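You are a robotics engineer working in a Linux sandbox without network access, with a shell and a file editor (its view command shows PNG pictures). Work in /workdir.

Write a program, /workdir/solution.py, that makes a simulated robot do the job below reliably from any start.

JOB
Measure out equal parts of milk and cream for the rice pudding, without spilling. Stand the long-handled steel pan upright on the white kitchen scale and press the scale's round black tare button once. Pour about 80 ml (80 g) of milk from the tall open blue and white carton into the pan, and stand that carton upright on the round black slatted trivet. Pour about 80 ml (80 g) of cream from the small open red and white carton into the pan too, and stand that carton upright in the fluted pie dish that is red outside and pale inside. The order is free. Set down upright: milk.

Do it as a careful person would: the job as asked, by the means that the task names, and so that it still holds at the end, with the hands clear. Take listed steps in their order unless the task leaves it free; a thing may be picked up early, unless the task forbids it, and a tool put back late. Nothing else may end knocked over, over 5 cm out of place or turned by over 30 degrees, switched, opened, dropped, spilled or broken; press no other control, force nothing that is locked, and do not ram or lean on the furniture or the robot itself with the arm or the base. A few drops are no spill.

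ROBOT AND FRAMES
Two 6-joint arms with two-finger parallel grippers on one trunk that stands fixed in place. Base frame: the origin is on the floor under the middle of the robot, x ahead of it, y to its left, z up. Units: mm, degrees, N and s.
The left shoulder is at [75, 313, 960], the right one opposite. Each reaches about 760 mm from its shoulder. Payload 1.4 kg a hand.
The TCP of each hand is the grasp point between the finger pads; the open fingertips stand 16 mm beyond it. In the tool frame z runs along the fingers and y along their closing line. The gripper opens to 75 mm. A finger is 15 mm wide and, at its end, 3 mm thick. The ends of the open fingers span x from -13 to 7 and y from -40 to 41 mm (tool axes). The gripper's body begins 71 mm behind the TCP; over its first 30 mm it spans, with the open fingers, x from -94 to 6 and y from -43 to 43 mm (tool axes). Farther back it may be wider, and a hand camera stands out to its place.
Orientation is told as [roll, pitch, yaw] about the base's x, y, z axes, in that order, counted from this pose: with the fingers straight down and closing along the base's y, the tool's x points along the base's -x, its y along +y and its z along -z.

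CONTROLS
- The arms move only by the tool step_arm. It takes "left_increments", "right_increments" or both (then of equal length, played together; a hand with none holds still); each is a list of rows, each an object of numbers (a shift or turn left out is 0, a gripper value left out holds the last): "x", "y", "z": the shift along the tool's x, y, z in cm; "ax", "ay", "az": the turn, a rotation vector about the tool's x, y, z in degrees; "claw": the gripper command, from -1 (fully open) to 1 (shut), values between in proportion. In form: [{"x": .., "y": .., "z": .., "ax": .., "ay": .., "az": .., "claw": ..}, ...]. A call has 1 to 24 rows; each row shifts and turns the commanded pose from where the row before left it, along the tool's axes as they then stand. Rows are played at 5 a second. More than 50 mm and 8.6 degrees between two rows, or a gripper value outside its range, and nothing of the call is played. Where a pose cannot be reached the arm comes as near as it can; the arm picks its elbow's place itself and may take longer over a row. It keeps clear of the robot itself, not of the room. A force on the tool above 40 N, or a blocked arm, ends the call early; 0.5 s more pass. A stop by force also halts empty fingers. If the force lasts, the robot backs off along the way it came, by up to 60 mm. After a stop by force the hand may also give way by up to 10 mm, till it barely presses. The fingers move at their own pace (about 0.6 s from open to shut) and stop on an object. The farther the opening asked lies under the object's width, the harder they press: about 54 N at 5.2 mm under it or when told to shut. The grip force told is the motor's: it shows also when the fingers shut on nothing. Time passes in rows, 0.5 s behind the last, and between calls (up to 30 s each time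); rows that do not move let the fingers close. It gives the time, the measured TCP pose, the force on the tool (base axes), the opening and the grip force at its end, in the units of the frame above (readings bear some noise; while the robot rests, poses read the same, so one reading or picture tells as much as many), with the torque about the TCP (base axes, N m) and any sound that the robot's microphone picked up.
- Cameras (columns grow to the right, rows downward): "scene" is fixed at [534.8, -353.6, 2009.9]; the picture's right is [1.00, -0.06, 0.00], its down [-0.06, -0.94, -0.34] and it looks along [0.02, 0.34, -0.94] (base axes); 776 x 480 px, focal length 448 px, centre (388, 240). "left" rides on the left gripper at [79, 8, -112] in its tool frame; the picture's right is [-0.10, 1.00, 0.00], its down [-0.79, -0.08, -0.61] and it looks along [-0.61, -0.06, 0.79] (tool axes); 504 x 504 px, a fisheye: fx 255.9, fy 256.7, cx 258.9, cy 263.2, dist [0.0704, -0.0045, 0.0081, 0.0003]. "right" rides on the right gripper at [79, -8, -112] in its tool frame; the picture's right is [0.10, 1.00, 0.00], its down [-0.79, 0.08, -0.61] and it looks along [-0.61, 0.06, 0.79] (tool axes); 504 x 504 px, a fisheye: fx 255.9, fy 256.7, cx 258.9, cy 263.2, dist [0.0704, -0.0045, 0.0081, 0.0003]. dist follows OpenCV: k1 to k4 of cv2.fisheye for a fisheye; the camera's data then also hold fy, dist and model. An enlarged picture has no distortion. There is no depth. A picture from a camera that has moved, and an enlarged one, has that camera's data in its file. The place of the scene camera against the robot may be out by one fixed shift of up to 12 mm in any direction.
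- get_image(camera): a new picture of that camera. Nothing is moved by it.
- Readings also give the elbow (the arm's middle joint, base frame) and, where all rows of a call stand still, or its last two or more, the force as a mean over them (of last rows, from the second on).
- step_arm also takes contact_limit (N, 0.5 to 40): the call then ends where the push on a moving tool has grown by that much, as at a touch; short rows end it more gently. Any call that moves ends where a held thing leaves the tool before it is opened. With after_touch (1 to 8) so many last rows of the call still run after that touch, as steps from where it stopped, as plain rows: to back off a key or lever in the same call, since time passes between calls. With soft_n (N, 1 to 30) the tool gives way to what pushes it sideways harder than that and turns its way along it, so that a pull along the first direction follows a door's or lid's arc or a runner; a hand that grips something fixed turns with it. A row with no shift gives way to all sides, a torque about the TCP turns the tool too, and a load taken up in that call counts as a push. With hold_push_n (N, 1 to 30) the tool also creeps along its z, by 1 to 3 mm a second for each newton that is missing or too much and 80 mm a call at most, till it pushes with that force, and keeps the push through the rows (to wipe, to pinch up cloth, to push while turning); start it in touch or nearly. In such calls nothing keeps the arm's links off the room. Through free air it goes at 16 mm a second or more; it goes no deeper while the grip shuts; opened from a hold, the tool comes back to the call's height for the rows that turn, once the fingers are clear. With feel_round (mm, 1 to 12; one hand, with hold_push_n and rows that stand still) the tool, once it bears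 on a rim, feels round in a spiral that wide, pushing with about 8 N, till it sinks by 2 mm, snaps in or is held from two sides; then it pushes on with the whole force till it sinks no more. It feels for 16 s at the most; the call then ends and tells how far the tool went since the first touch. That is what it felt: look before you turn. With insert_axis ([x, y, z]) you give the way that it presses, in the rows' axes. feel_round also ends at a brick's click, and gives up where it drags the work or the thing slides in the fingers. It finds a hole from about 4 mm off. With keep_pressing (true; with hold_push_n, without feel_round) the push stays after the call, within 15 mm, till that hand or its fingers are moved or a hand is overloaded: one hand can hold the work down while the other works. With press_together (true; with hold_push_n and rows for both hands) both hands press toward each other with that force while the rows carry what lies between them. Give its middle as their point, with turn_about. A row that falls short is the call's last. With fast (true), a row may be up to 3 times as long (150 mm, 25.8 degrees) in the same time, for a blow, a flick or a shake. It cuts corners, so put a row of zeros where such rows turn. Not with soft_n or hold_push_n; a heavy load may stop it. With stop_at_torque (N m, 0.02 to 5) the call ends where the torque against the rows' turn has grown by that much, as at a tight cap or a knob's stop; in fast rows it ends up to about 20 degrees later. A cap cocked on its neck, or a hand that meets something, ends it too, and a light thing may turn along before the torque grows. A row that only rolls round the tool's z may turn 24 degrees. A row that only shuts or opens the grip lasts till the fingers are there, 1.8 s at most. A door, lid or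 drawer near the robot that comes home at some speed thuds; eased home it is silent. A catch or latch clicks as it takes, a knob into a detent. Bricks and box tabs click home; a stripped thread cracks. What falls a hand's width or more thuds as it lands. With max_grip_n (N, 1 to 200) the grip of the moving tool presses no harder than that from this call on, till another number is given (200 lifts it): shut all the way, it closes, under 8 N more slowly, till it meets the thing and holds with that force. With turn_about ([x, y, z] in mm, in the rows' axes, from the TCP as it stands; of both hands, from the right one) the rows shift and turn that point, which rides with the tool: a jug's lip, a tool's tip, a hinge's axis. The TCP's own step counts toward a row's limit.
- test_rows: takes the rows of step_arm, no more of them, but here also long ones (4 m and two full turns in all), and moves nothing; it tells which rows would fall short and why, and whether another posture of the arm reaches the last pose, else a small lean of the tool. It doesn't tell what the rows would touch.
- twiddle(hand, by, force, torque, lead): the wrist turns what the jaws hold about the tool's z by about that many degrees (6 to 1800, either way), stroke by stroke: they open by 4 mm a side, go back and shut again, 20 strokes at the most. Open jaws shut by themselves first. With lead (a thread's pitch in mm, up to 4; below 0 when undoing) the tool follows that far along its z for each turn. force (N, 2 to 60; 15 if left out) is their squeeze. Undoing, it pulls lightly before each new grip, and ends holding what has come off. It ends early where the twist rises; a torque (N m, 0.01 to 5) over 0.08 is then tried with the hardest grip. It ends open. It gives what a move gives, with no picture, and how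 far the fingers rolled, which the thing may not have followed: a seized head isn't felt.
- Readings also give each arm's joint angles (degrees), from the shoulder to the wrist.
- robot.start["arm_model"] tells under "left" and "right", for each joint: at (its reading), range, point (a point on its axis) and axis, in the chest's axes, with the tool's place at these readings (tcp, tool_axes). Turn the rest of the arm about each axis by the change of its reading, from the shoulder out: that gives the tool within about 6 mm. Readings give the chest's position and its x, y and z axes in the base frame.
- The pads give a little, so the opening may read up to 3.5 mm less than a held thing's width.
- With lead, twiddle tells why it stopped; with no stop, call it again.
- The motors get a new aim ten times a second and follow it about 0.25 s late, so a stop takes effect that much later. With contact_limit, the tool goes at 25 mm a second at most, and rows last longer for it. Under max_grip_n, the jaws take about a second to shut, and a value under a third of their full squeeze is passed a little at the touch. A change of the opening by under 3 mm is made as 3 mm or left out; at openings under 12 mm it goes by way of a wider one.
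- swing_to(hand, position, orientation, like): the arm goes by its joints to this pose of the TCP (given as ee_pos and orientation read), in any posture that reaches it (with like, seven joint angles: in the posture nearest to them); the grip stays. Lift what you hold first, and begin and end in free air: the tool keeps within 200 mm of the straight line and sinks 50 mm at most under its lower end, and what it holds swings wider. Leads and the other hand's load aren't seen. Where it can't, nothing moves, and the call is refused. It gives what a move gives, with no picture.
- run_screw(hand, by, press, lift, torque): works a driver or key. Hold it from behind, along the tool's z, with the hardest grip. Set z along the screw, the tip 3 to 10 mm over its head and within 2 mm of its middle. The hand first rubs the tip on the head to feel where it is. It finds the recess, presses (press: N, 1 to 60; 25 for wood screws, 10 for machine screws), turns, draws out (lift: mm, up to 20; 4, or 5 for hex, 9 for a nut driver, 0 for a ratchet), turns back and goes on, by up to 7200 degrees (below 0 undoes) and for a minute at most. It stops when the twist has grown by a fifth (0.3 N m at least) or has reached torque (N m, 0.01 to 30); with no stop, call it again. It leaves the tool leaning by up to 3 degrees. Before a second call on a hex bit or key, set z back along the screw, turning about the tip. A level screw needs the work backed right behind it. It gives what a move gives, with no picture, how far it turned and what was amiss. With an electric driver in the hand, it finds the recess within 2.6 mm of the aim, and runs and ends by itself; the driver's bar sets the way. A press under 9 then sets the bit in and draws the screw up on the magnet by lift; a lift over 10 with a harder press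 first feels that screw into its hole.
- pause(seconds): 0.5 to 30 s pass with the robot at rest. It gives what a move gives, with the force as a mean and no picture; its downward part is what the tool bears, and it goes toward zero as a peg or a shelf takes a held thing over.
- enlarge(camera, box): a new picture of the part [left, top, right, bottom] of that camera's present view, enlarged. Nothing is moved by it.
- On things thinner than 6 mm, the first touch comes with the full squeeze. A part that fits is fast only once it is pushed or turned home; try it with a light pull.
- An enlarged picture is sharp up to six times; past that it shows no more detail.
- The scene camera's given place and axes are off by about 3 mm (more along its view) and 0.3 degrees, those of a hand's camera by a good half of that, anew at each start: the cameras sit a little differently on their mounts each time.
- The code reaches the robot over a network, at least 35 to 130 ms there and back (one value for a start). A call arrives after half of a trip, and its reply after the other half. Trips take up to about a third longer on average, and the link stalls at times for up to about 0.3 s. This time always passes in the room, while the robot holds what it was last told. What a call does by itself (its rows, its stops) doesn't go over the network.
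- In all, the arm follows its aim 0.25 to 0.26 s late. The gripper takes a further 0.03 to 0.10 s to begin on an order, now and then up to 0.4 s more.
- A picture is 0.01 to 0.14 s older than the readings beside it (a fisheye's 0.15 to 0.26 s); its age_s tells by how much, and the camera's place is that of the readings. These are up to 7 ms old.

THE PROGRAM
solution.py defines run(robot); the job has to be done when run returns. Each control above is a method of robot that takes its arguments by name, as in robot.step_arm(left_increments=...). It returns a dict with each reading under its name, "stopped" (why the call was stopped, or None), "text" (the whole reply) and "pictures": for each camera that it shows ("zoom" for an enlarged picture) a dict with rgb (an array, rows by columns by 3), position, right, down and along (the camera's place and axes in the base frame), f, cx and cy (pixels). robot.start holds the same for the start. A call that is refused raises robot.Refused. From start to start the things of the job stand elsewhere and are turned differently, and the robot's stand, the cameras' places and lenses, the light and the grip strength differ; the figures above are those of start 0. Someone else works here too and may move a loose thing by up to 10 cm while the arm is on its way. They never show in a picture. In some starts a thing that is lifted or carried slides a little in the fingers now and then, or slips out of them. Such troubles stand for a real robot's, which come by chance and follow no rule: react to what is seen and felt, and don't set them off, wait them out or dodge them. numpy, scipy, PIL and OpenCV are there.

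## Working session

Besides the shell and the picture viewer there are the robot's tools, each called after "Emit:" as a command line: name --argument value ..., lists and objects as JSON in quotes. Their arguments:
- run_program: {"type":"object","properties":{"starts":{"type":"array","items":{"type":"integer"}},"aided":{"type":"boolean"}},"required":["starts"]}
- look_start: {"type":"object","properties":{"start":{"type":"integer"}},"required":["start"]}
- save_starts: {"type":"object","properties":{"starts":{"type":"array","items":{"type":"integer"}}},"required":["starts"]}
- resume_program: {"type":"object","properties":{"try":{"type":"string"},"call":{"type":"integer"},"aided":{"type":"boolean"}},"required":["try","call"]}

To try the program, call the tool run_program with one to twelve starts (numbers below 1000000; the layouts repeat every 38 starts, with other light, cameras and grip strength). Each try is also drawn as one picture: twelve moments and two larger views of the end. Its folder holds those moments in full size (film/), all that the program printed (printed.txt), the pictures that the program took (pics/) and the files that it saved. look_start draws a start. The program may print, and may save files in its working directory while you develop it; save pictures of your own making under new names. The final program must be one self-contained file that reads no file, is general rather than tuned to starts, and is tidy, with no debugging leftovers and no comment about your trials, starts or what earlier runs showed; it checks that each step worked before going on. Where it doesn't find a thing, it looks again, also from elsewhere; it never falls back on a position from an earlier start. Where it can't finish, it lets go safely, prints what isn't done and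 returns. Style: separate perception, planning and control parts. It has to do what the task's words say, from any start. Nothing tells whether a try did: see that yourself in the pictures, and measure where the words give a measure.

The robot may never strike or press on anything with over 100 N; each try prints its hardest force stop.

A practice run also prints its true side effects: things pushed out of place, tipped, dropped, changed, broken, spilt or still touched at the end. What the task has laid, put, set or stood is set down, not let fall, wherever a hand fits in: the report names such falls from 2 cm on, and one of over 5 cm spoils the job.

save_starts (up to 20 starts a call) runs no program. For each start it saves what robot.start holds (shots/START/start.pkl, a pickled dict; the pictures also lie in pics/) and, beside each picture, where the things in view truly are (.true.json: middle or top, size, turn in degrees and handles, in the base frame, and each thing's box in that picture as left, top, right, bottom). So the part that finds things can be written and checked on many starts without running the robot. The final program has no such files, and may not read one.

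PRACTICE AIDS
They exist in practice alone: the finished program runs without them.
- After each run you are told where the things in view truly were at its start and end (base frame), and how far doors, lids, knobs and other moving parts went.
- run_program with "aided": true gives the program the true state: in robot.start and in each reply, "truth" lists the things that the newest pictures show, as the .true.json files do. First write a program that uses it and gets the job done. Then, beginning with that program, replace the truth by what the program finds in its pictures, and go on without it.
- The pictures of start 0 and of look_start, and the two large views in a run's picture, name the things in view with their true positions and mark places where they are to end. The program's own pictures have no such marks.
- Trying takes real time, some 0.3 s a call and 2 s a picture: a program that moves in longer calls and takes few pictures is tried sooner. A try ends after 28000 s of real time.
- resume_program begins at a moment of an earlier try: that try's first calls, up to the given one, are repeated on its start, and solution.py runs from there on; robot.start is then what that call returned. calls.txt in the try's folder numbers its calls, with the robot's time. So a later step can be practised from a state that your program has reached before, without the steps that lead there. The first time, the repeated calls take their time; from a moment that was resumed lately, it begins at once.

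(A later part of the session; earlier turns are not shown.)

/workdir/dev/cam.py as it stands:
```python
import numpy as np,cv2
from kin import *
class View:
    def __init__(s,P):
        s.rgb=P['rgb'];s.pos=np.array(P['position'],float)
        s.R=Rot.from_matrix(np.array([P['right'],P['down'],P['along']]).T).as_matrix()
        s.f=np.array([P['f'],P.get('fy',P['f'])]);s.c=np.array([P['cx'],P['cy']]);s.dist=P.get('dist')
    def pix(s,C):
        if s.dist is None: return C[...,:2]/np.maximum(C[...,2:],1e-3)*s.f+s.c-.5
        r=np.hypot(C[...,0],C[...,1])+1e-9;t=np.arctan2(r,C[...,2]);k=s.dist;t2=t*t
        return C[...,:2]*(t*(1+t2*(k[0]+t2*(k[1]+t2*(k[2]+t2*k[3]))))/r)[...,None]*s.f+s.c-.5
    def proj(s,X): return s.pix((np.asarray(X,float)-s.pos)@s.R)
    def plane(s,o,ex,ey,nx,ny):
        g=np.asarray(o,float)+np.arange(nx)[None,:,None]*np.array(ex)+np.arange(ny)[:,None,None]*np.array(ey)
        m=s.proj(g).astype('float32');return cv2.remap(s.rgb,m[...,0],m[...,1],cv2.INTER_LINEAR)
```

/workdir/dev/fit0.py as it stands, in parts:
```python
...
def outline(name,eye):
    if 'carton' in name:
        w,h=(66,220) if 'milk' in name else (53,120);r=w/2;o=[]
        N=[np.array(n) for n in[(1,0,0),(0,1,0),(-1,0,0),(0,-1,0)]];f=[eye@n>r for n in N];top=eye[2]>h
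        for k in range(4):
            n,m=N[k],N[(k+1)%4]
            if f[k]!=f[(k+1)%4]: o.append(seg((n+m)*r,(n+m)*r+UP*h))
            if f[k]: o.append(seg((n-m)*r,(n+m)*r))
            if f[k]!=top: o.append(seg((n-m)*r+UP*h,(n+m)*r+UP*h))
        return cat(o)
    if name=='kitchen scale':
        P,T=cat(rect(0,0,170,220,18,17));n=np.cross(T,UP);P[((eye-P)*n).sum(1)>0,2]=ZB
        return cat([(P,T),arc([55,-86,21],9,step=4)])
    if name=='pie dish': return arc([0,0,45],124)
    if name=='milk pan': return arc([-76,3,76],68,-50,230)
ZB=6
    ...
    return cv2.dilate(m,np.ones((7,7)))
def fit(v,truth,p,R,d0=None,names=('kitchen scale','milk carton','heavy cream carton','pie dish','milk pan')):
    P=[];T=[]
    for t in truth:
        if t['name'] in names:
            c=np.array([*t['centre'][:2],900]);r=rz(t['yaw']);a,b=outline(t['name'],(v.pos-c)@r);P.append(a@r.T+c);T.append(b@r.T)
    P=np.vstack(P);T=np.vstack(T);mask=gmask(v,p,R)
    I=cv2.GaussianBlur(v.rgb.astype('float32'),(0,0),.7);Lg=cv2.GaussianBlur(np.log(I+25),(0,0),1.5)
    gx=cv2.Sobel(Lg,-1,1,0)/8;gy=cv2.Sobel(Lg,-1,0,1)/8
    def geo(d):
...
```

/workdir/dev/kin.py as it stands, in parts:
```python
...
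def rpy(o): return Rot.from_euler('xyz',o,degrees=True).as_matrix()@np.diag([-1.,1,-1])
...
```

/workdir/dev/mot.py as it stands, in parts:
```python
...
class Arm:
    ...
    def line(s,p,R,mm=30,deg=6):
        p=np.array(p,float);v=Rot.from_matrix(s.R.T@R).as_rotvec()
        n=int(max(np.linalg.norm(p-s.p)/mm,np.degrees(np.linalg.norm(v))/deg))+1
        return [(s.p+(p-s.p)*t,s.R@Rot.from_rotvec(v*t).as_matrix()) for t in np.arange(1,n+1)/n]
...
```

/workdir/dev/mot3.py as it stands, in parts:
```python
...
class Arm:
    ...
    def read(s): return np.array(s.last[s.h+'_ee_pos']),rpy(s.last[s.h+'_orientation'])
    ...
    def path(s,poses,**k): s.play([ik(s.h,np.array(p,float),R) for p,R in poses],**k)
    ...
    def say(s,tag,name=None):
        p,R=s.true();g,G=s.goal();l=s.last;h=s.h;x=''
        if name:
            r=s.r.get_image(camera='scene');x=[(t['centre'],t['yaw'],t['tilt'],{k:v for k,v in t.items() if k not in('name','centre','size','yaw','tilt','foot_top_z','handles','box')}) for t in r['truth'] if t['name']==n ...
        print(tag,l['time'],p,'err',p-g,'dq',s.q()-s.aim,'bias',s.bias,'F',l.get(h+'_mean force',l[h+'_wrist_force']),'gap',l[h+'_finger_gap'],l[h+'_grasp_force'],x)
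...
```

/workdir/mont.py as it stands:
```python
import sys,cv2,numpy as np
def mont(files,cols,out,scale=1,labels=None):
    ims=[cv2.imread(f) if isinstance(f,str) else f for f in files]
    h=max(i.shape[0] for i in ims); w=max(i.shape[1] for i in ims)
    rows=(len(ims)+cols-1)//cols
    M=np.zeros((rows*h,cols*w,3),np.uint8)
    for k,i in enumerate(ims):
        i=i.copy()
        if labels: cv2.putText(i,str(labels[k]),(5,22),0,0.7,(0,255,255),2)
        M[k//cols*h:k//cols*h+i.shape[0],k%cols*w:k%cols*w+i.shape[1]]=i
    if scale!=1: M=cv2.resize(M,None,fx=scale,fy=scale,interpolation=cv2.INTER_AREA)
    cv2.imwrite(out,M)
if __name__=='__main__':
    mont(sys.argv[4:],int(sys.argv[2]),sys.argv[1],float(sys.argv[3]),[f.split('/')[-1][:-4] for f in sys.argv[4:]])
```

View /workdir/v/a.png

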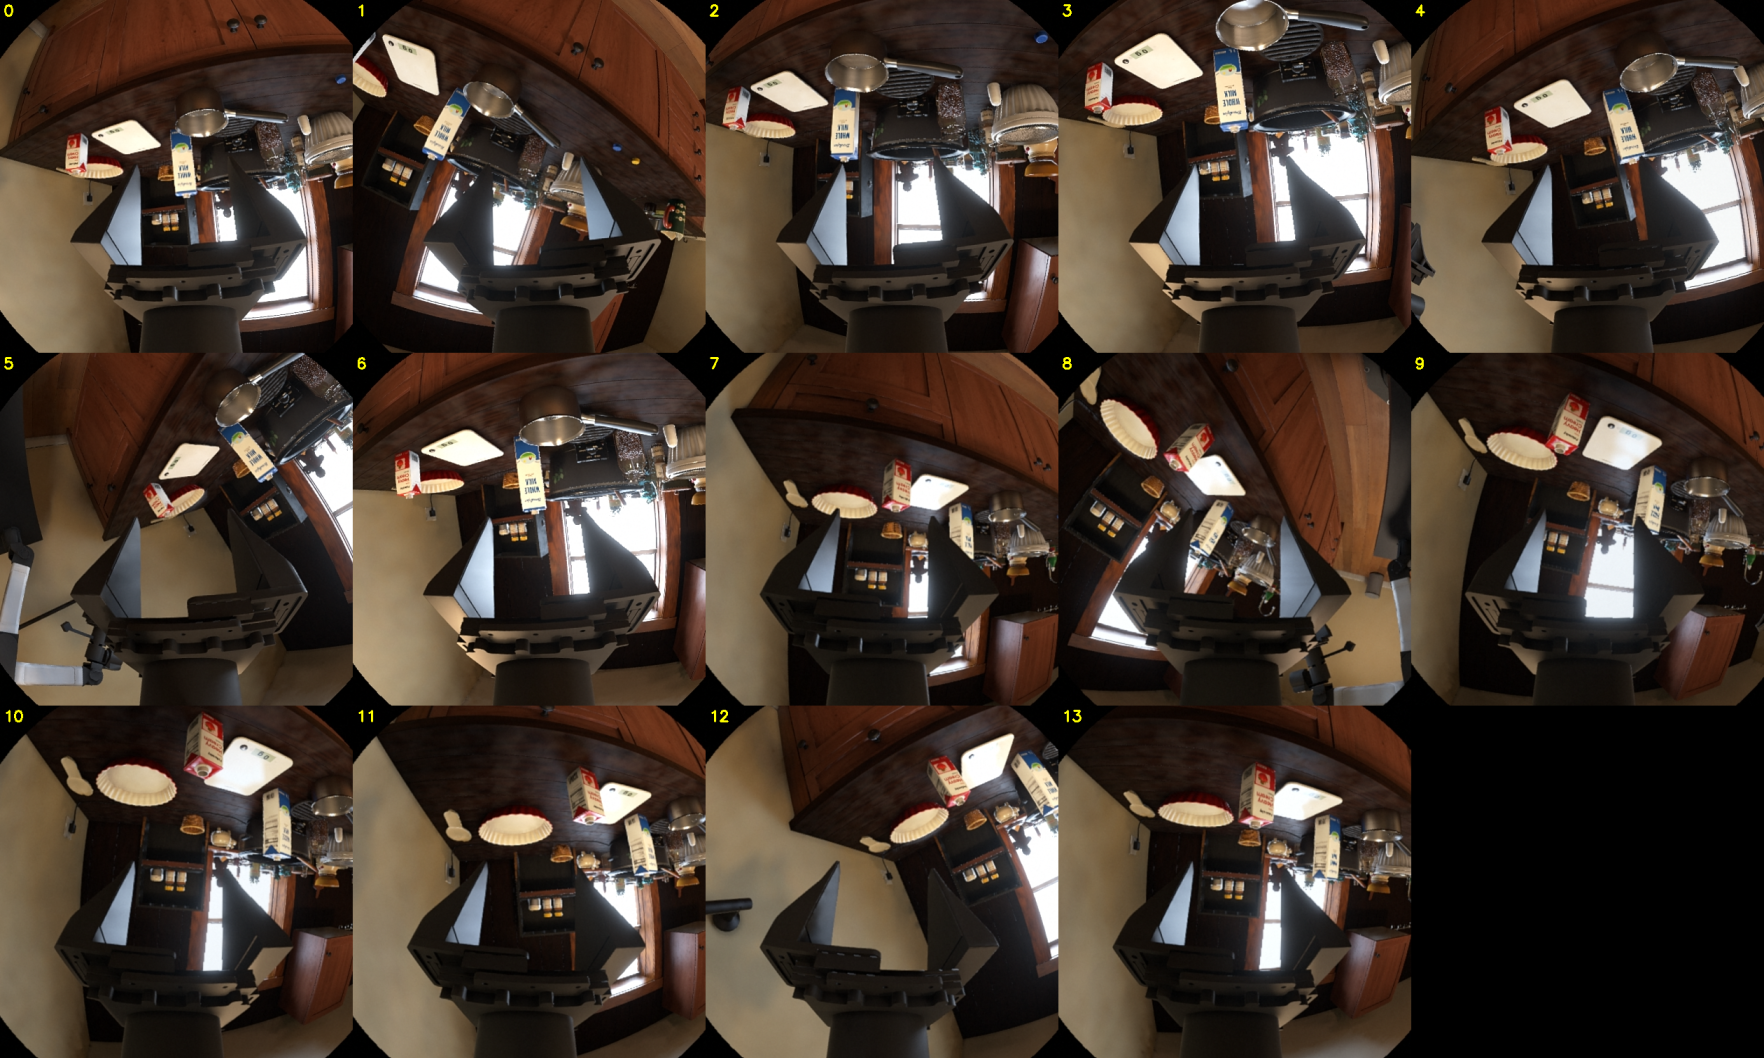

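```bash
cd /workdir; python - <<'E'
import sys;sys.path.insert(0,'dev')
from cam import *
import pickle
from mont import mont
np.set_printoptions(precision=2,suppress=True,linewidth=200)
ims=[];lab=[];C={'left':[],'right':[]}
for s in range(38):
    st=pickle.load(open(f'shots/{s}/start.pkl','rb'))
    for h in C:
        v=View(st['pictures'][h]);p=np.array(st[h+'_ee_pos']);R=rpy(st[h+'_orientation'])
        C[h].append(np.r_[(v.pos-p)@R,Rot.from_matrix(R.T@v.R).as_euler('xyz',degrees=True),v.f,v.c])
        if h=='left' and s<12:
            for sg in(1,-1):
                im=v.plane(p+R@[7,sg*39-12,-10],R@[0,.12,0],R@[0,0,.12],200,300)[...,::-1]
                im=(255*(im/255)**.5).astype('uint8')
                cv2.line(im,(100-sg*12,0),(100-sg*12,300),(0,255,0),1);cv2.line(im,(0,217),(200,217),(0,255,0),1);ims.append(im);lab.append(s)
for h in C: print(np.mean(C[h],0),np.std(C[h],0))
mont(ims,8,'v/a.png',.9,lab)
E
```

```text
[  78.95    7.75 -112.54  -37.73   -0.     95.61  255.9   256.7   258.9   263.2 ] [0.66 0.64 0.14 0.05 0.06 0.06 0.   0.   0.   0.  ]
[  79.     -7.7  -110.88  -37.74   -0.01   84.42  255.9   256.7   258.9   263.2 ] [0.64 0.6  0.28 0.06 0.06 0.06 0.   0.   0.   0.  ]
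```

View /workdir/v/a.png

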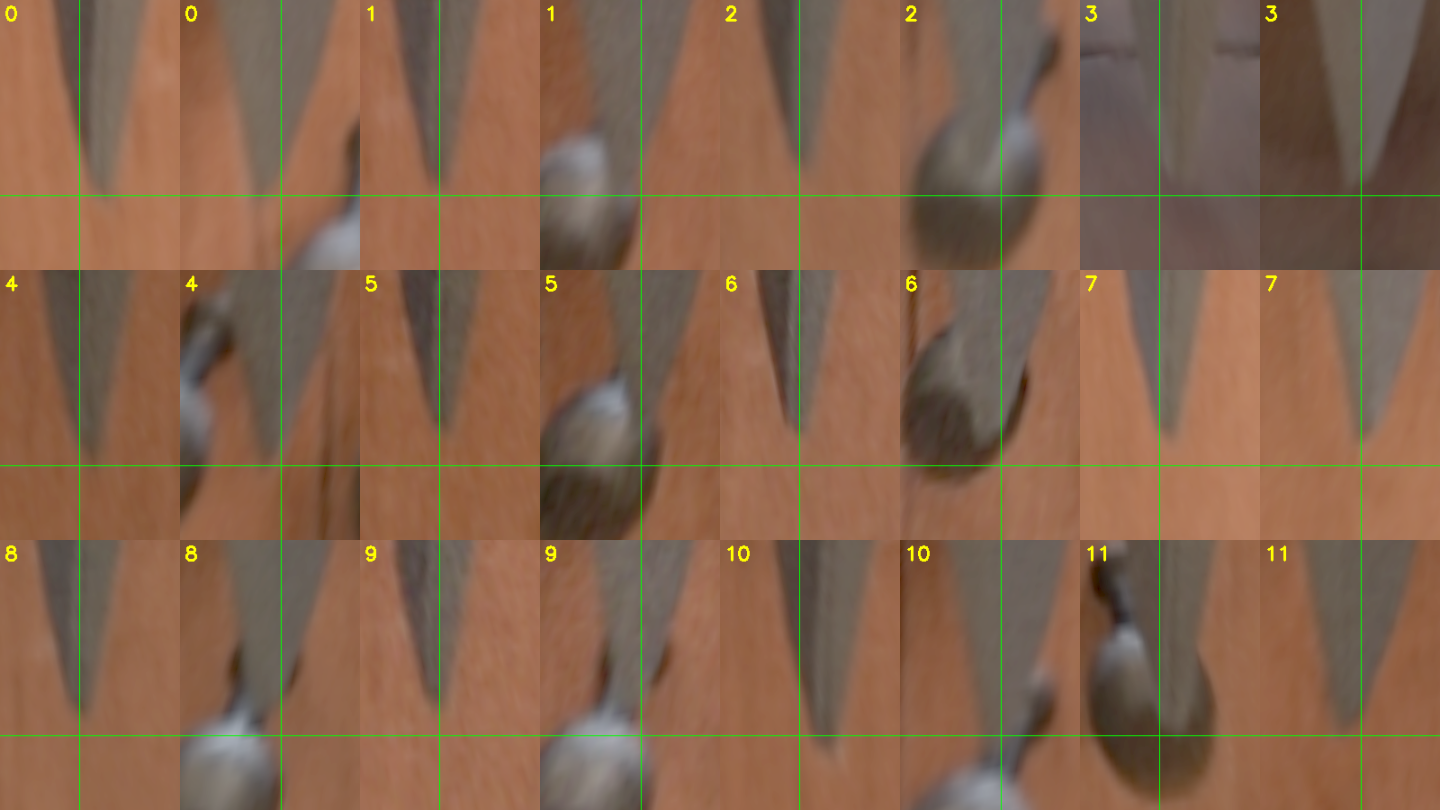

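```bash
mkdir -p /workdir/src; cd /workdir/src; cat > a_geometry.py <<'E'
"""Measure milk and cream into a pan on a kitchen scale.

Units are mm, degrees, N and g. A pose is a 4 x 4 matrix, or a stack of them.
The parts are: geometry, models of the things, perception, planning, control
and the job itself.
"""
import itertools

import cv2
import numpy as np
from scipy.spatial.transform import Rotation


class Trouble(Exception):
    """A step of the job cannot be done."""


# ---------------------------------------------------------------------------
# Geometry
# ---------------------------------------------------------------------------

SIDES = ("left", "right")
UP = np.array([0.0, 0.0, 1.0])
COUNTER = 900.0
JOINT_MIN = np.array([-148.0, -88.0, 2.0, -88.0, 2.0, -118.0])
JOINT_MAX = np.array([173.0, 118.0, 175.0, 88.0, 178.0, 118.0])
UPPER_ARM, FOREARM, WRIST = 264.0, (245.0, 60.0), 74.0
OPENING = 75.0


def other(side):
    return SIDES[1 - SIDES.index(side)]


def shift(x=0.0, y=0.0, z=0.0):
    offset = np.stack(np.broadcast_arrays(x, y, z), -1)
    pose = np.tile(np.eye(4), offset.shape[:-1] + (1, 1))
    pose[..., :3, 3] = offset
    return pose


def turn(axis, degrees):
    """Rotation about the axis "x", "y" or "z"."""
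    angle = np.radians(degrees)
    i, j = {"x": (1, 2), "y": (2, 0), "z": (0, 1)}[axis]
    pose = np.tile(np.eye(4), np.shape(angle) + (1, 1))
    pose[..., i, i] = pose[..., j, j] = np.cos(angle)
    pose[..., j, i] = np.sin(angle)
    pose[..., i, j] = -np.sin(angle)
    return pose


def to_pose(vector):
    """Pose from a position and a rotation vector."""
    pose = shift(*vector[:3])
    pose[:3, :3] = cv2.Rodrigues(np.radians(vector[3:6]))[0]
    return pose


def to_vector(pose):
    return np.r_[pose[:3, 3], Rotation.from_matrix(pose[:3, :3]).as_rotvec(degrees=True)]


def inverse(pose):
    return np.linalg.inv(pose)


def carry(pose, points):
    """Points given in the frame of a pose, in the frame outside it."""
    return points @ np.swapaxes(pose[..., :3, :3], -1, -2) + pose[..., None, :3, 3]


def length(vectors):
    return np.sqrt(np.sum(np.square(vectors), -1))


def heading(vector):
    return np.degrees(np.arctan2(vector[..., 1], vector[..., 0]))


def wrap(degrees):
    return (degrees + 180.0) % 360.0 - 180.0


def lean(pose):
    return np.degrees(np.arccos(np.clip(pose[..., 2, 2], -1, 1)))


def blend(start, end, parts):
    """Poses at the given parts of the straight way between two poses."""
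    step = to_vector(inverse(start) @ end)
    return np.array([start @ to_pose(step * part) for part in parts])


LEVEL_TOOL = turn("y", 90.0)
WRIST_TO_TCP = shift(44.0, 0.0, 166.3)


def arm_frames(side, joints):
    """Shoulder, elbow, forearm end, wrist and tool frames, by the readings."""
    sign = -1.0 if side == "left" else 1.0
    q = np.moveaxis(np.asarray(joints, float), -1, 0)
    shoulder = shift(60.0, -300.0 * sign, 960.0) @ turn("z", sign * q[0]) @ shift(20.0)
    elbow = shoulder @ turn("y", q[1]) @ shift(z=UPPER_ARM) @ turn("y", q[2] - 90.0)
    forearm = elbow @ shift(FOREARM[0], 0.0, FOREARM[1]) @ turn("y", q[3])
    wrist = forearm @ shift(WRIST) @ turn("z", sign * (90.0 - q[4])) @ turn("x", sign * q[5])
    return shoulder, elbow, forearm, wrist, wrist @ LEVEL_TOOL @ WRIST_TO_TCP


def arm_joints(side, tool):
    """Joint angles for tool poses, NaN where they are out of reach."""
    sign = -1.0 if side == "left" else 1.0
    wrist = shift(-60.0, 300.0 * sign, -960.0) @ tool @ inverse(LEVEL_TOOL @ WRIST_TO_TCP)
    swing = heading(wrist[..., :3, 3])
    m = turn("z", -swing) @ wrist
    pitch = np.arctan2(-m[..., 2, 0], m[..., 0, 0])
    yaw = np.degrees(np.arcsin(np.clip(m[..., 1, 0], -1, 1)))
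    roll = np.degrees(np.arctan2(-m[..., 1, 2], m[..., 1, 1]))
    out = m[..., 0, 3] - 20.0 - WRIST * np.cos(pitch)
    up = m[..., 2, 3] + WRIST * np.sin(pitch)
    lower = np.hypot(*FOREARM)
    cosine = (out ** 2 + up ** 2 - UPPER_ARM ** 2 - lower ** 2) / (2 * UPPER_ARM * lower)
    bend = np.arccos(np.where(abs(cosine) <= 1, cosine, np.nan))
    q2 = np.degrees(np.arctan2(out, up) - np.arctan2(lower * np.sin(bend), UPPER_ARM + lower * cosine))
    q3 = np.degrees(bend + np.arctan2(FOREARM[1], FOREARM[0]))
    q4 = wrap(np.degrees(pitch) - q2 - q3 + 90.0)
    return np.stack([sign * swing, q2, q3, q4, 90.0 - sign * yaw, sign * roll], -1)

E
cat > b_models.py <<'E'

# ---------------------------------------------------------------------------
# Models of the things: each has its origin in the middle of its foot
# ---------------------------------------------------------------------------

EDGE_STEP = 6.0


def line(start, end, face=UP, next_face=-UP):
    """Edge points as rows of place, tangent and the normals of the two faces."""
    start, end = np.array(start, float), np.array(end, float)
    count = max(2, int(length(end - start) / EDGE_STEP))
    places = start + np.outer((np.arange(count) + 0.5) / count, end - start)
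    rest = np.r_[(end - start) / length(end - start), face, next_face]
    return np.c_[places, np.tile(rest, (count, 1))]


def arc(centre, radius, start=0.0, end=360.0, wall=0):
    """A level arc; with wall = 1 or -1 the top or the foot of an outer wall."""
    count = max(3, int(np.radians(end - start) * max(radius, 15.0) / EDGE_STEP))
    angle = np.radians(start + (end - start) * (np.arange(count) + 0.5) / count)
    out = np.c_[np.cos(angle), np.sin(angle), 0 * angle]
    up = np.tile(UP, (count, 1))
    return np.c_[centre + radius * out, np.cross(up, out), up * (wall or 1), out if wall else -up]


def rectangle(centre, depth, width, corner=0.0, wall=0):
    """A level rectangle, with wall as for an arc."""
    parts, half = [], np.array([depth, width, 0.0]) / 2
    for quarter in range(4):
        out, along = turn("z", 90.0 * quarter)[:3, :2].T
        middle, run = centre + out * half, along * (abs(along) @ half - corner)
        parts.append(line(middle - run, middle + run, UP * (wall or 1), out if wall else -UP))
        if corner:
            parts.append(arc(middle + run - out * corner, corner, 90.0 * quarter, 90.0 * quarter + 90.0, wall))
    return np.vstack(parts)


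def ring(radius, z, count):
    return arc(UP * z, radius)[:, :3][np.linspace(0, max(2, int(2 * np.pi * max(radius, 15.0) / EDGE_STEP) - 1),
                                                  count, endpoint=False).astype(int)]


class Model:
    """What a thing looks like and the room it takes up.

    edges: its outline; rims: the part of it that is the same however the thing
    is turned; patches: (colour, points, share of them that show it); solids:
    boxes with rounded upright edges as (middle, half size, rounding);
    symmetry: the turn after which it looks the same, 0 for a round thing.
    """

    def __init__(self, edges, solids, symmetry, rims=None, patches=()):
        self.edges, self.solids, self.symmetry = np.vstack(edges), solids, symmetry
        self.rims, self.patches = rims, patches


class Carton(Model):
    """An open carton with a short spout in the middle of its flat top."""

    def __init__(self, width, height, colour):
        self.width, self.height = width, height
        self.lip = np.array([0.0, -10.0, height + 13.0])
        edges = [rectangle(0 * UP, width, width, wall=-1), rectangle(height * UP, width, width, wall=1)]
        for quarter in range(4):
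            a, b = turn("z", 90.0 * quarter)[:3, :2].T
            edges.append(line((a + b) * width / 2, (a + b) * width / 2 + height * UP, a, b))
        core = np.vstack([ring(0.3 * width, z, 4) for z in np.linspace(0.1, 0.9, 5) * height])
        solids = [(UP * height / 2, (width / 2 + 1, width / 2 + 1, height / 2), 0.0),
                  (UP * (height + 6.5), (12.0, 12.0, 6.5), 12.0)]
        super().__init__(edges, solids, 90.0, patches=[(colour + " or pale", core, 1.0), (colour, core, 0.15)])


PAN_RIM, PAN_HEIGHT = 68.0, 76.0
SCALE_TOP, PLATFORM = 18.0, np.array([18.0, 0.0, 18.0])
DISPLAY, BUTTON = np.array([-86.0, 0.0, 18.0]), np.array([-86.0, -55.0, 21.0])
TRIVET_TOP, DISH_FLOOR = 18.0, 10.0

MODELS = {
    "scale": Model(
        [rectangle(SCALE_TOP * UP, 220.0, 170.0, 17.0, wall=1), rectangle(6.0 * UP, 220.0, 170.0, 17.0, wall=-1),
         rectangle(DISPLAY, 24.0, 60.0), arc(BUTTON, 9.0)],
        [(9.0 * UP, (110.0, 85.0, 9.0), 17.0)], 360.0,
        patches=[("pale", np.vstack([ring(75.0, SCALE_TOP, 12), ring(35.0, SCALE_TOP, 6)]), 1.0)]),
    "pan": Model(
        [arc(PAN_HEIGHT * UP, PAN_RIM, -60.0, 240.0)]
        + [line((95.0, y * 11.5, 60.0), (205.0, y * 15.0, 89.0)) for y in (-1, 1)],
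        [(38.0 * UP, (70.0, 70.0, 38.0), 70.0), ((105.0, 0.0, 62.0), (40.0, 14.0, 16.0), 5.0),
         ((180.0, 0.0, 82.0), (40.0, 17.0, 17.0), 10.0)], 360.0,
        rims=arc(PAN_HEIGHT * UP, PAN_RIM)),
    "milk": Carton(66.0, 220.0, "blue"),
    "cream": Carton(53.0, 120.0, "red"),
    "dish": Model(
        [arc(45.0 * UP, 124.0)], [(22.5 * UP, (126.0, 126.0, 22.5), 126.0)], 0.0,
        rims=arc(45.0 * UP, 124.0),
        patches=[("pale", np.vstack([ring(105.0, 45.0, 12), ring(50.0, 45.0, 6)]), 1.0),
                 ("red", ring(110.0, 15.0, 16), 0.1)]),
    "trivet": Model(
        [arc(TRIVET_TOP * UP, 90.0), arc(TRIVET_TOP * UP, 82.0)], [(9.0 * UP, (90.0, 90.0, 9.0), 90.0)], 0.0,
        rims=np.vstack([arc(TRIVET_TOP * UP, 90.0), arc(TRIVET_TOP * UP, 82.0)]),
        patches=[("dark", np.vstack([ring(80.0, TRIVET_TOP, 12), ring(40.0, TRIVET_TOP, 6)]), 0.8)]),
}

E
python - <<'E'
s=open('/workdir/src/b_models.py').read()
a=s.index("def ring(");b=s.index("class Model")
s=s[:a]+'''def ring(radius, z, count):
    angle = np.linspace(0.0, 2 * np.pi, count, endpoint=False)
    return np.c_[radius * np.cos(angle), radius * np.sin(angle), np.full(count, z)]


'''+s[b:]
open('/workdir/src/b_models.py','w').write(s)
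E
cat > c_perception.py <<'E'

# ---------------------------------------------------------------------------
# Perception
# ---------------------------------------------------------------------------

def camera_pose(picture):
    pose = shift(*picture["position"])
    axes = np.array([picture["right"], picture["down"], picture["along"]]).T
    pose[:3, :3] = Rotation.from_matrix(axes).as_matrix()
    return pose


def sample(image, pixels):
    """Image values at an array of pixels."""
    flat = pixels.reshape(-1, 2).astype(np.float32)
    grid = np.resize(flat, (len(flat) // 512 + 1, 512, 2))
    values = cv2.remap(image, grid, None, cv2.INTER_LINEAR)
    return values.reshape(grid.shape[0] * 512, -1)[:len(flat)].reshape(pixels.shape[:-1] + image.shape[2:])


def ramp(value, low, high):
    return np.clip((value - low) / (high - low), 0.0, 1.0)


class View:
    """A picture of a hand camera, with the joint readings of both arms."""

    def __init__(self, side, picture, mount, joints, gap):
        self.side, self.mount, self.gap = side, mount, gap
        self.joints = {**joints, side: arm_joints(side, camera_pose(picture) @ inverse(mount))}
        self.rgb = np.asarray(picture["rgb"], np.float32)
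        self.focus = np.array([picture["f"], picture.get("fy", picture["f"])])
        self.centre = np.array([picture["cx"], picture["cy"]]) - 0.5
        self.fisheye = picture.get("dist")
        self._maps = {}

    def _stretch(self, angle):
        return np.polyval([*self.fisheye[::-1], 1.0], angle * angle)

    def pixels(self, points):
        """Pixels of points in the camera's frame."""
        if self.fisheye is None:
            return points[..., :2] / np.maximum(points[..., 2:], 1.0) * self.focus + self.centre
        radius = np.hypot(points[..., 0], points[..., 1]) + 1e-9
        angle = np.minimum(np.arctan2(radius, points[..., 2]), 1.6)
        return points[..., :2] * (angle * self._stretch(angle) / radius)[..., None] * self.focus + self.centre

    def rays(self, pixels):
        """Directions of a fisheye's pixels in the camera's frame."""
        flat = (pixels - self.centre) / self.focus
        angle = radius = length(flat) + 1e-9
        for _ in range(6):
            angle = radius / self._stretch(angle)
        return np.c_[flat * (np.sin(angle) / radius)[:, None], np.cos(angle)]

    def layer(self, name):
        """A map over the picture: "smooth", "clear", "edges" or a colour."""
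        if name not in self._maps:
            if " or " in name:
                self._maps[name] = np.maximum(*map(self.layer, name.split(" or ")))
            else:
                makers = {"smooth": self._smooth, "clear": self._clear, "edges": self._edges}
                self._maps[name] = makers[name]() if name in makers else self._colour(name)
        return self._maps[name]

    def _smooth(self):
        return 16.0 * np.sqrt(cv2.GaussianBlur(self.rgb, (0, 0), 0.7) + 8.0)

    def _clear(self):
        """Where neither the gripper nor the lens's border is in the way."""
        hidden = np.zeros(self.rgb.shape[:2], np.uint8)
        inner = self.gap / 2
        finger = np.array([(8, inner - 1, 17), (-14, inner - 1, 17), (8, inner + 4, 17), (8, inner - 1, -70),
                           (-94, inner - 1, -70), (8, inner + 26, -66), (-60, inner + 26, -66)], float)
        body = np.array(list(itertools.product((-94, 8), (-60, 0, 60), (-60, -101, -140))), float)
        for part in (finger, finger * (1, -1, 1), body):
            outline = self.pixels(carry(inverse(self.mount), part)).clip(-4000, 4000)
            cv2.fillConvexPoly(hidden, cv2.convexHull(outline.astype(np.int32)), 1)
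        hidden[[0, -1]] = hidden[:, [0, -1]] = 1
        if self.fisheye is not None:
            rows, columns = np.indices(hidden.shape)
            hidden[np.hypot(columns - self.centre[0], rows - self.centre[1]) > 1.15 * self.focus[0]] = 1
        return 1.0 - cv2.dilate(hidden, np.ones((7, 7), np.uint8)).astype(np.float32)

    def _edges(self):
        """Edge directions as doubled angles, so that clutter averages out."""
        smooth = cv2.GaussianBlur(self.layer("smooth"), (0, 0), 0.7)
        dx, dy = cv2.Sobel(smooth, -1, 1, 0) / 8, cv2.Sobel(smooth, -1, 0, 1) / 8
        xx, yy, xy = (dx * dx).mean(2), (dy * dy).mean(2), (dx * dy).mean(2)
        field = np.dstack([xx - yy, 2 * xy]) / (xx + yy + 25.0)[..., None]
        return cv2.GaussianBlur(field, (0, 0), 1.2)

    def _colour(self, name):
        red, green, blue = np.moveaxis(cv2.GaussianBlur(self.rgb, (0, 0), 1.0) + 8.0, 2, 0)
        if name == "red":
            return ramp(red / np.maximum(green, blue), 2.0, 2.7) * ramp(red, 45.0, 70.0)
        if name == "blue":
            return ramp(blue / red, 1.3, 1.8) * ramp(blue, 35.0, 55.0)
        if name == "pale":
            return ramp(green, 70.0, 120.0) * ramp(green / red, 0.55, 0.7)
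        return ramp(-green, -130.0, -90.0) * ramp(-red / blue, -1.7, -1.3)


class World:
    """Estimates of the arms' errors and of the things' poses, with their covariance.

    An arm has six joint offsets, a shift of its base and an error of its
    camera's mount. A thing has a pose: in the base frame, or in the frame of
    the tool that holds it.
    """

    ARM_SPREAD = [0.7, 0.7, 0.7, 4.0, 2.0, 3.0, 20.0, 6.0, 5.0, 1.1, 1.1, 1.1, 0.12, 0.12, 0.12]
    ARM_DRIFT = [0.06, 0.1, 0.1, 0.15, 0.08, 0.08] + [0.0] * 9
    RESTING = [8.0, 8.0, 0.3, 0.1, 0.1, 5.0]
    GRIPPED = [6.0, 2.0, 6.0, 1.5, 6.0, 1.5]

    def __init__(self):
        self.slots = {side: np.arange(15) + 15 * k for k, side in enumerate(SIDES)}
        self.slots.update({name: np.arange(6) + 30 + 6 * k for k, name in enumerate(MODELS)})
        self.mean = np.zeros(30 + 6 * len(MODELS))
        self.covariance = np.diag(np.square(self.ARM_SPREAD * 2 + self.RESTING * len(MODELS)))
        self.anchor, self.holder = {}, {}

    def part(self, name, state=None):
        return (self.mean if state is None else state)[self.slots[name]]

    def frames(self, side, joints, state=None):
        """The true frames of an arm at the given readings."""
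        error = self.part(side, state)
        return [shift(*error[6:9]) @ frame for frame in arm_frames(side, joints + error[:6])]

    def tool(self, side, joints, state=None):
        return self.frames(side, joints, state)[-1]

    def joints(self, side, tool):
        """The readings at which the tool truly has the given poses."""
        error = self.part(side)
        return arm_joints(side, shift(*-error[6:9]) @ tool) - error[:6]

    def camera(self, view, state=None):
        error = to_pose(self.part(view.side, state)[9:])
        return self.tool(view.side, view.joints[view.side], state) @ error @ view.mount

    def pose(self, name, state=None):
        """A thing's pose in the base frame, or in the tool's frame if it is held."""
        error = to_pose(self.part(name, state))
        pose = error @ self.anchor[name]
        if name not in self.holder:
            pose[:3, 3] = self.anchor[name][:3, 3] + error[:3, 3]
        return pose

    def seen(self, name, view, state=None):
        """A thing's pose in the frame of a view's camera."""
        pose, side = self.pose(name, state), self.holder.get(name)
        if side:
            pose = self.tool(side, view.joints[side], state) @ pose
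        return inverse(self.camera(view, state)) @ pose

    def put(self, name, pose, holder=None, spread=None):
        """Start a new estimate of a thing's pose."""
        slot = self.slots[name]
        self.anchor[name], self.mean[slot] = pose, 0.0
        self.covariance[slot] = self.covariance[:, slot] = 0.0
        self.covariance[slot, slot] = np.square(spread or (self.GRIPPED if holder else self.RESTING))
        self.holder.pop(name, None)
        if holder:
            self.holder[name] = holder

    def drift(self):
        """Allow for the arms' errors changing with posture and load."""
        for side in SIDES:
            self.covariance[self.slots[side], self.slots[side]] += np.square(self.ARM_DRIFT)

    def slope(self, function, state, slots):
        """Value of a function of the state, and its slope in the given entries."""
        value = function(state)
        steps = 0.01 * np.eye(len(state))[slots]
        return value, np.stack([function(state + step) - value for step in steps], -1) / 0.01

    def refine(self, state, measures, hold=()):
        """One robust Gauss-Newton step; measures are (slots, slope, error, weight)."""
        information = np.linalg.inv(self.covariance)
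        pull = information @ (self.mean - state)
        for slots, slope, error, weight in measures:
            information[np.ix_(slots, slots)] += slope.T @ (slope * weight[:, None])
            pull[slots] += slope.T @ (weight * error)
        covariance = np.linalg.inv(information)
        return state + covariance @ pull, (covariance + covariance.T) / 2


def match_features(views):
    """Rays to the same features of the room, as two lists of view numbers and directions."""
    sift, found = cv2.SIFT_create(1200, contrastThreshold=0.015), []
    for view in views:
        grey = view.layer("smooth").mean(2).clip(0, 255).astype(np.uint8)
        points, words = sift.detectAndCompute(grey, view.layer("clear").astype(np.uint8))
        if len(points) > 20:
            words = np.sqrt(words / (words.sum(1, keepdims=True) + 1e-6))
            found.append((views.index(view), view.rays(np.array([p.pt for p in points]) - 0.25), words))
    matches = []
    for (i, rays_i, words_i), (j, rays_j, words_j) in itertools.combinations(found, 2):
        unlike = 1.0 - words_i @ words_j.T
        best, nearest = unlike.argmin(1), np.partition(unlike, 1, axis=1)
        good = (unlike.argmin(0)[best] == np.arange(len(best))) & (nearest[:, 0] < 0.6 * nearest[:, 1])
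        if good.sum() >= 10:
            matches.append(np.c_[np.tile((i, j), (good.sum(), 1)), rays_i[good], rays_j[best[good]]])
    if not matches:
        raise Trouble("the hand cameras show too little to calibrate the arms")
    matches = np.vstack(matches)
    return matches[:, :2].astype(int), matches[:, 2:].reshape(-1, 2, 3)


def calibrate(world, views):
    """Find the arms' errors from the condition that rays to one feature meet."""
    numbers, rays = match_features(views)

    def misses(state):
        cameras = np.array([world.camera(view, state) for view in views])[numbers]
        directions = np.einsum("nkij,nkj->nki", cameras[..., :3, :3], rays)
        normals = np.cross((cameras[:, 0] - cameras[:, 1])[:, None, :3, 3], directions)
        volume = np.sum(normals[:, 0] * directions[:, 1], 1)
        return volume / np.sqrt(np.sum(normals ** 2, (1, 2)) + 1.0) * views[0].focus[0]

    state, slots = world.mean, np.arange(30)
    for width in (25, 20, 15, 10, 7, 5, 3, 2, 1.5, 1, 1, 1, 0.7, 0.7, 0.7):
        miss, slope = world.slope(misses, state, slots)
        weight = 0.15 / (width + miss ** 2 / width) ** 2
        state, covariance = world.refine(state, [(slots, slope, -miss, weight)])
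    world.mean, world.covariance = state, covariance
    return np.mean(abs(miss) < 1.0)


def outline(edges, seen, view):
    """Pixels and normals of edge points for poses in a camera's frame, and which of them show."""
    eye = -np.einsum("...ji,...j->...i", seen[..., :3, :3], seen[..., :3, 3])[..., None, :] - edges[:, :3]
    shown = (np.sum(eye * edges[:, 6:9], -1) > 0) != (np.sum(eye * edges[:, 9:12], -1) > 0)
    pixels = view.pixels(carry(seen, edges[:, :3]))
    along = view.pixels(carry(seen, edges[:, :3] + edges[:, 3:6])) - pixels
    normals = along[..., ::-1] * (1, -1) / (length(along)[..., None] + 1e-9)
    return pixels, normals, shown & (sample(view.layer("clear"), pixels) > 0.5)


def edge_score(world, edges, poses, views, points=48):
    """How well edges in the pictures run along the outline, for each pose."""
    edges = edges[::max(1, len(edges) // points)]
    total, count = 0.0, 0.15 * len(edges) * len(views)
    for view in views:
        pixels, normals, shown = outline(edges, inverse(world.camera(view)) @ poses, view)
        field, (x, y) = sample(view.layer("edges"), pixels), np.moveaxis(normals, -1, 0)
        total += np.sum(shown * (field[..., 0] * (x * x - y * y) + field[..., 1] * 2 * x * y), -1)
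        count += shown.sum(-1)
    return np.maximum(total / count, 0.0)


def colour_score(world, model, poses, views):
    """How well the colours in the pictures suit a model, for each pose."""
    score = np.ones(len(poses))
    for colour, points, share in model.patches:
        total, count = 0.0, 0.1 * len(points) * len(views)
        for view in views:
            pixels = view.pixels(carry(inverse(world.camera(view)) @ poses, points))
            clear = sample(view.layer("clear"), pixels)
            total += np.sum(clear * sample(view.layer(colour), pixels), -1)
            count += clear.sum(-1)
        score *= np.minimum(total / count / share, 1.0)
    return score


def grid(centre, reach, step, yaws=(0.0,)):
    """Upright poses around a place."""
    axes = [centre[k] + np.arange(-reach[k], reach[k] + 1, step) for k in (0, 1)]
    x, y, yaw = (part.ravel() for part in np.meshgrid(*axes, yaws))
    return shift(x, y, centre[2]) @ turn("z", yaw)


def search(world, name, views, centre, reach):
    """The upright pose within reach of a place that suits the pictures best, and its score."""
    model = MODELS[name]
    poses = grid(centre, reach, 7.0)
    scores = colour_score(world, model, poses, views)
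    if model.rims is not None:
        likely = scores > 0.3 * scores.max()
        poses = poses[likely]
        scores = scores[likely] * edge_score(world, model.rims, poses, views, 24)
    found = []
    for _ in range(4):
        pose = poses[scores.argmax()]
        scores = scores * (length(poses[:, :2, 3] - pose[:2, 3]) > 45.0)
        wide = 7.0 if model.rims is not None else 30.0
        for span, step, turns in ((wide, 6.0, np.arange(0.0, model.symmetry or 1.0, 8.0)),
                                  (6.0, 2.0, np.arange(-6.0, 6.1, 2.0) if model.symmetry else np.zeros(1))):
            near = grid(pose[:3, 3], (span, span), step, heading(pose[:3, 0]) + turns)
            fits = edge_score(world, model.edges, near, views)
            pose = near[fits.argmax()]
        ways = pose @ turn("z", np.array([0.0, 180.0]))
        fits = edge_score(world, model.edges, ways, views, 1000) * colour_score(world, model, ways, views)
        found.append((ways[fits.argmax()], fits.max()))
    return max(found, key=lambda entry: entry[1])


def measure_edges(view, pixels, normals, radius):
    """Distance along each normal to the strongest edge nearby, and its strength."""
    offsets = np.arange(-radius - 1.0, radius + 1.1, 0.5)
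    profile = sample(view.layer("smooth"), pixels[:, None] + offsets[:, None] * normals[:, None])
    change, offsets = length(profile[:, 2:] - profile[:, :-2]), offsets[1:-1]
    peak = np.zeros(change.shape, bool)
    peak[:, 1:-1] = (change[:, 1:-1] >= change[:, :-2]) & (change[:, 1:-1] >= change[:, 2:])
    worth = peak * np.sqrt(change) * np.exp(-0.5 * (offsets / radius) ** 2)
    best, rows = worth.argmax(1).clip(1, len(offsets) - 2), np.arange(len(pixels))
    before, top, after = (change[rows, best + k] for k in (-1, 0, 1))
    between = np.clip(0.25 * (after - before) / np.maximum(2 * top - before - after, 1e-3), -0.25, 0.25)
    return offsets[best] + between, top * peak[rows, best]


def align(world, names, views, radii=(6, 5, 4, 3, 3, 2, 2)):
    """Fit the outlines of things to the pictures.

    Returns the new state, its covariance, and for each thing the number of
    outline points in view and the share of them that lie on an edge.
    """
    state = world.mean
    for radius in radii:
        measures, tally = [], {name: np.zeros(2) for name in names}
        for name, view in itertools.product(names, views):
            edges = MODELS[name].edges
            pixels, normals, shown = outline(edges, world.seen(name, view, state), view)
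            if shown.sum() < 6:
                continue
            points, normals = edges[shown, :3], normals[shown]
            error, strength = measure_edges(view, pixels[shown], normals, radius)
            owners = {view.side, name, world.holder.get(name, name)}
            slots = np.sort(np.concatenate([world.slots[owner] for owner in owners]))
            _, motion = world.slope(lambda s: world.seen(name, view, s), state, slots)
            inside = carry(world.seen(name, view, state), points)
            gradient = np.stack([np.sum((view.pixels(inside + step) - pixels[shown]) * normals, 1) / 0.01
                                 for step in 0.01 * np.eye(3)], 1)
            slope = np.einsum("ni,ijk,nj->nk", gradient, motion[:3], np.c_[points, np.ones(len(points))])
            weight = ramp(strength, 4.0, 25.0) / (1.0 + (2.0 * error / radius) ** 2) ** 2
            measures.append((slots, slope, error, weight * min(1.0, 25.0 / len(points))))
            tally[name] += len(points), np.sum((abs(error) < 1.2) & (strength > 6.0))
        state, covariance = world.refine(state, measures)
    return state, covariance, {name: (count, hits / max(count, 1)) for name, (count, hits) in tally.items()}

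E
cd /workdir; cat > build.sh <<'E'
#!/bin/bash
cd /workdir; cat src/[a-z]_*.py > sol.py
E
chmod +x build.sh; ./build.sh; cat > off.py <<'E'
from sol import *
import pickle,time,sys
from mont import mont
np.set_printoptions(precision=2,suppress=True,linewidth=200)
TN={'scale':'kitchen scale','pan':'milk pan','milk':'milk carton','cream':'heavy cream carton','dish':'pie dish','trivet':'trivet'}
def read_pose(r,h):
    T=shift(*r[h+'_ee_pos']);T[:3,:3]=Rotation.from_euler('xyz',r[h+'_orientation'],degrees=True).as_matrix()@np.diag([-1.,1,-1]);return T
def truth_pose(n,ts):
    t=[t for t in ts if t['name']==TN[n]]
    if not t: return None
    t=t[0];z=t['foot_top_z'][0]
    if n=='pan': return shift(*t['centre'][:2],z)@turn('z',t['yaw'])@shift(-76,3,0)
    return shift(*t['centre'][:2],z)@turn('z',t['yaw']+(90 if n=='scale' else 0))
def load(s):
    st,log=pickle.load(open(f'runs/013_start{s}/log.pkl','rb'))
    M={h:inverse(read_pose(st,h))@camera_pose(st['pictures'][h]) for h in SIDES}
    V=[View(h,r['pictures'][h],M[h],{k:arm_joints(k,read_pose(a,k)) for k in SIDES},75) for h,a,r,c in log]
    ts=sum([r['truth'] for h,a,r,c in log],[])
    return V,{n:truth_pose(n,ts) for n in TN}
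def draw(w,v,names,k=1,state=None):
    im=cv2.resize((255*(v.rgb[...,::-1]/255)**.7).astype('uint8'),None,fx=k,fy=k,interpolation=cv2.INTER_CUBIC)
    for n in names:
        p,_,sh=outline(MODELS[n].edges,w.seen(n,v,state),v)
        for u in (p[sh]+.5)*k-.5: cv2.circle(im,(int(round(u[0])),int(round(u[1]))),1 if k>1 else 0,(0,255,0),-1)
    return im
def errs(w,T,names):
    A=np.array([w.pose(n)[:2,3] for n in names]);B=np.array([T[n][:2,3] for n in names]);a,b=A-A.mean(0),B-B.mean(0)
    th=np.degrees(np.arctan2((b[:,0]*a[:,1]-b[:,1]*a[:,0]).sum(),(a*b).sum()));e=a-b@turn('z',th)[:2,:2].T
    o=f'frame {A.mean(0)-B.mean(0)} {th:.1f} |'
    for n,x in zip(names,e):
        sy=MODELS[n].symmetry or 360;dy=(heading(w.pose(n)[:3,0])-heading(T[n][:3,0])-th+sy/2)%sy-sy/2
        o+=f' {n} {x[0]:.1f},{x[1]:.1f}'+(f',{dy:.1f}d' if MODELS[n].symmetry else '')
    return o
if __name__=='__main__':
  for s in sys.argv[1:]:
    V,T=load(s);w=World();t0=time.time();q=calibrate(w,V);t1=time.time()
    print(s,'inl %.2f'%q,w.mean[:12],w.mean[15:27])
    sc={}
    for n in MODELS:
        p,sc[n]=search(w,n,V,(600,0,900),(320,560));w.put(n,p)
    t2=time.time();N=list(MODELS)[:5]
    print('  ',{k:round(float(v),2) for k,v in sc.items()},errs(w,T,list(MODELS)))
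    w.drift();w.mean,w.covariance,ql=align(w,N,V)
    print('  ',{k:round(float(v[1]),2) for k,v in ql.items()},errs(w,T,N),'t %.1f %.1f %.1f'%(t1-t0,t2-t1,time.time()-t2))
    print('  ',w.mean[:12],w.mean[15:27])
    pickle.dump(w,open(f'v/w{s}.pkl','wb'))
E
python off.py 25 0
```

```text
25 inl 0.76 [ 0.12  0.9  -0.15 -0.26 -0.05 -1.74 -0.18 -0.21 -4.97  1.12 -0.29 -0.5 ] [ 0.12  1.26 -0.04  2.32 -0.03  0.26  0.18  0.21  4.97 -0.31  0.54  0.03]
   {'scale': 0.32, 'pan': 0.31, 'milk': 0.36, 'cream': 0.07, 'dish': 0.44, 'trivet': 0.15} frame [-12.67  -2.  ] -0.2 | scale 5.9,6.0,-179.8d pan -5.0,-8.3,-1.8d milk 11.3,4.2,4.2d cream 12.4,3.6,-0.8d dish -17.2,5.5 trivet -7.3,-10.9
   {'scale': 0.59, 'pan': 0.74, 'milk': 0.81, 'cream': 0.82, 'dish': 0.77} frame [-11.12  -0.03] -0.5 | scale 7.3,-0.0,179.9d pan -6.1,-5.2,-3.7d milk 3.4,1.8,4.5d cream 5.8,0.3,-1.1d dish -10.5,3.1 t 2.9 9.2 2.1
   [ 0.34  0.92 -0.54  0.04 -0.02 -1.73 -6.39  1.87  1.24  0.63 -0.17 -0.98] [ 0.27  1.39 -0.66  2.82  0.02  0.32 -2.38 -1.23  8.1  -0.55  0.71 -0.09]
0 inl 0.63 [ 0.27  0.29  0.57  6.2  -1.52  1.07 17.99  0.36 -7.09 -1.53 -0.27  0.82] [  0.5    0.26  -0.09   0.38   1.95  -2.2  -17.99  -0.36   7.09   1.08  -0.17  -1.4 ]
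   {'scale': 0.42, 'pan': 0.37, 'milk': 0.37, 'cream': 0.17, 'dish': 0.55, 'trivet': 0.19} frame [-12.83  -3.67] -0.3 | scale 2.0,2.5,0.3d pan -5.5,0.0,-3.7d milk 1.1,-0.1,-0.7d cream 0.1,-0.7,-2.7d dish -0.6,-0.5 trivet 3.0,-1.2
   {'scale': 0.6, 'pan': 0.67, 'milk': 0.66, 'cream': 0.77, 'dish': 0.66} frame [-14.07  -3.  ] -0.4 | scale 3.1,1.1,-0.3d pan -2.4,-2.2,-4.1d milk 2.4,-2.8,0.2d cream 2.2,2.0,0.1d dish -5.3,2.0 t 2.5 9.4 2.1
   [  0.23   0.57  -0.47   7.3   -1.48   0.89  21.33  -1.93 -10.09  -3.45  -0.95   1.66] [  0.52   0.62  -0.59   0.84   1.99  -2.05 -12.85   0.81   3.14   1.13  -0.55  -1.77]
```

```bash
cd /workdir; cat > crop.py <<'E'
from off import *
def crop(w,v,n,size=330,names=None):
    p,_,sh=outline(MODELS[n].edges,w.seen(n,v),v)
    if sh.sum()<8: return None
    c=(p.min(0)+p.max(0))/2;k=size/(np.ptp(p,axis=0).max()+16)
    im=cv2.warpAffine((255*(v.rgb[...,::-1]/255)**.6).astype('uint8'),np.array([[k,0,size/2-k*c[0]],[0,k,size/2-k*c[1]]]),(size,size),flags=cv2.INTER_CUBIC)
    for u in (p[sh]-c)*k+size/2: cv2.circle(im,(int(round(u[0])),int(round(u[1]))),1,(0,255,0),-1)
    return im[::-1,::-1].copy()
if __name__=='__main__':
    s=sys.argv[1];V,T=load(s);w=pickle.load(open(f'v/w{s}.pkl','rb'));ims=[]
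    for n,ids in dict(scale=[6,7,5,0],pan=[6,4,0,8],dish=[7,5,1,6],milk=[6,7],cream=[7,1],trivet=[6,4,8,12]).items():
        for i in ids:
            im=crop(w,V[i],n);ims.append(im if im is not None else np.zeros((330,330,3),'uint8'))
    mont(ims,5,'v/a.png')
E
python crop.py 0
```

```text
(no output)
```

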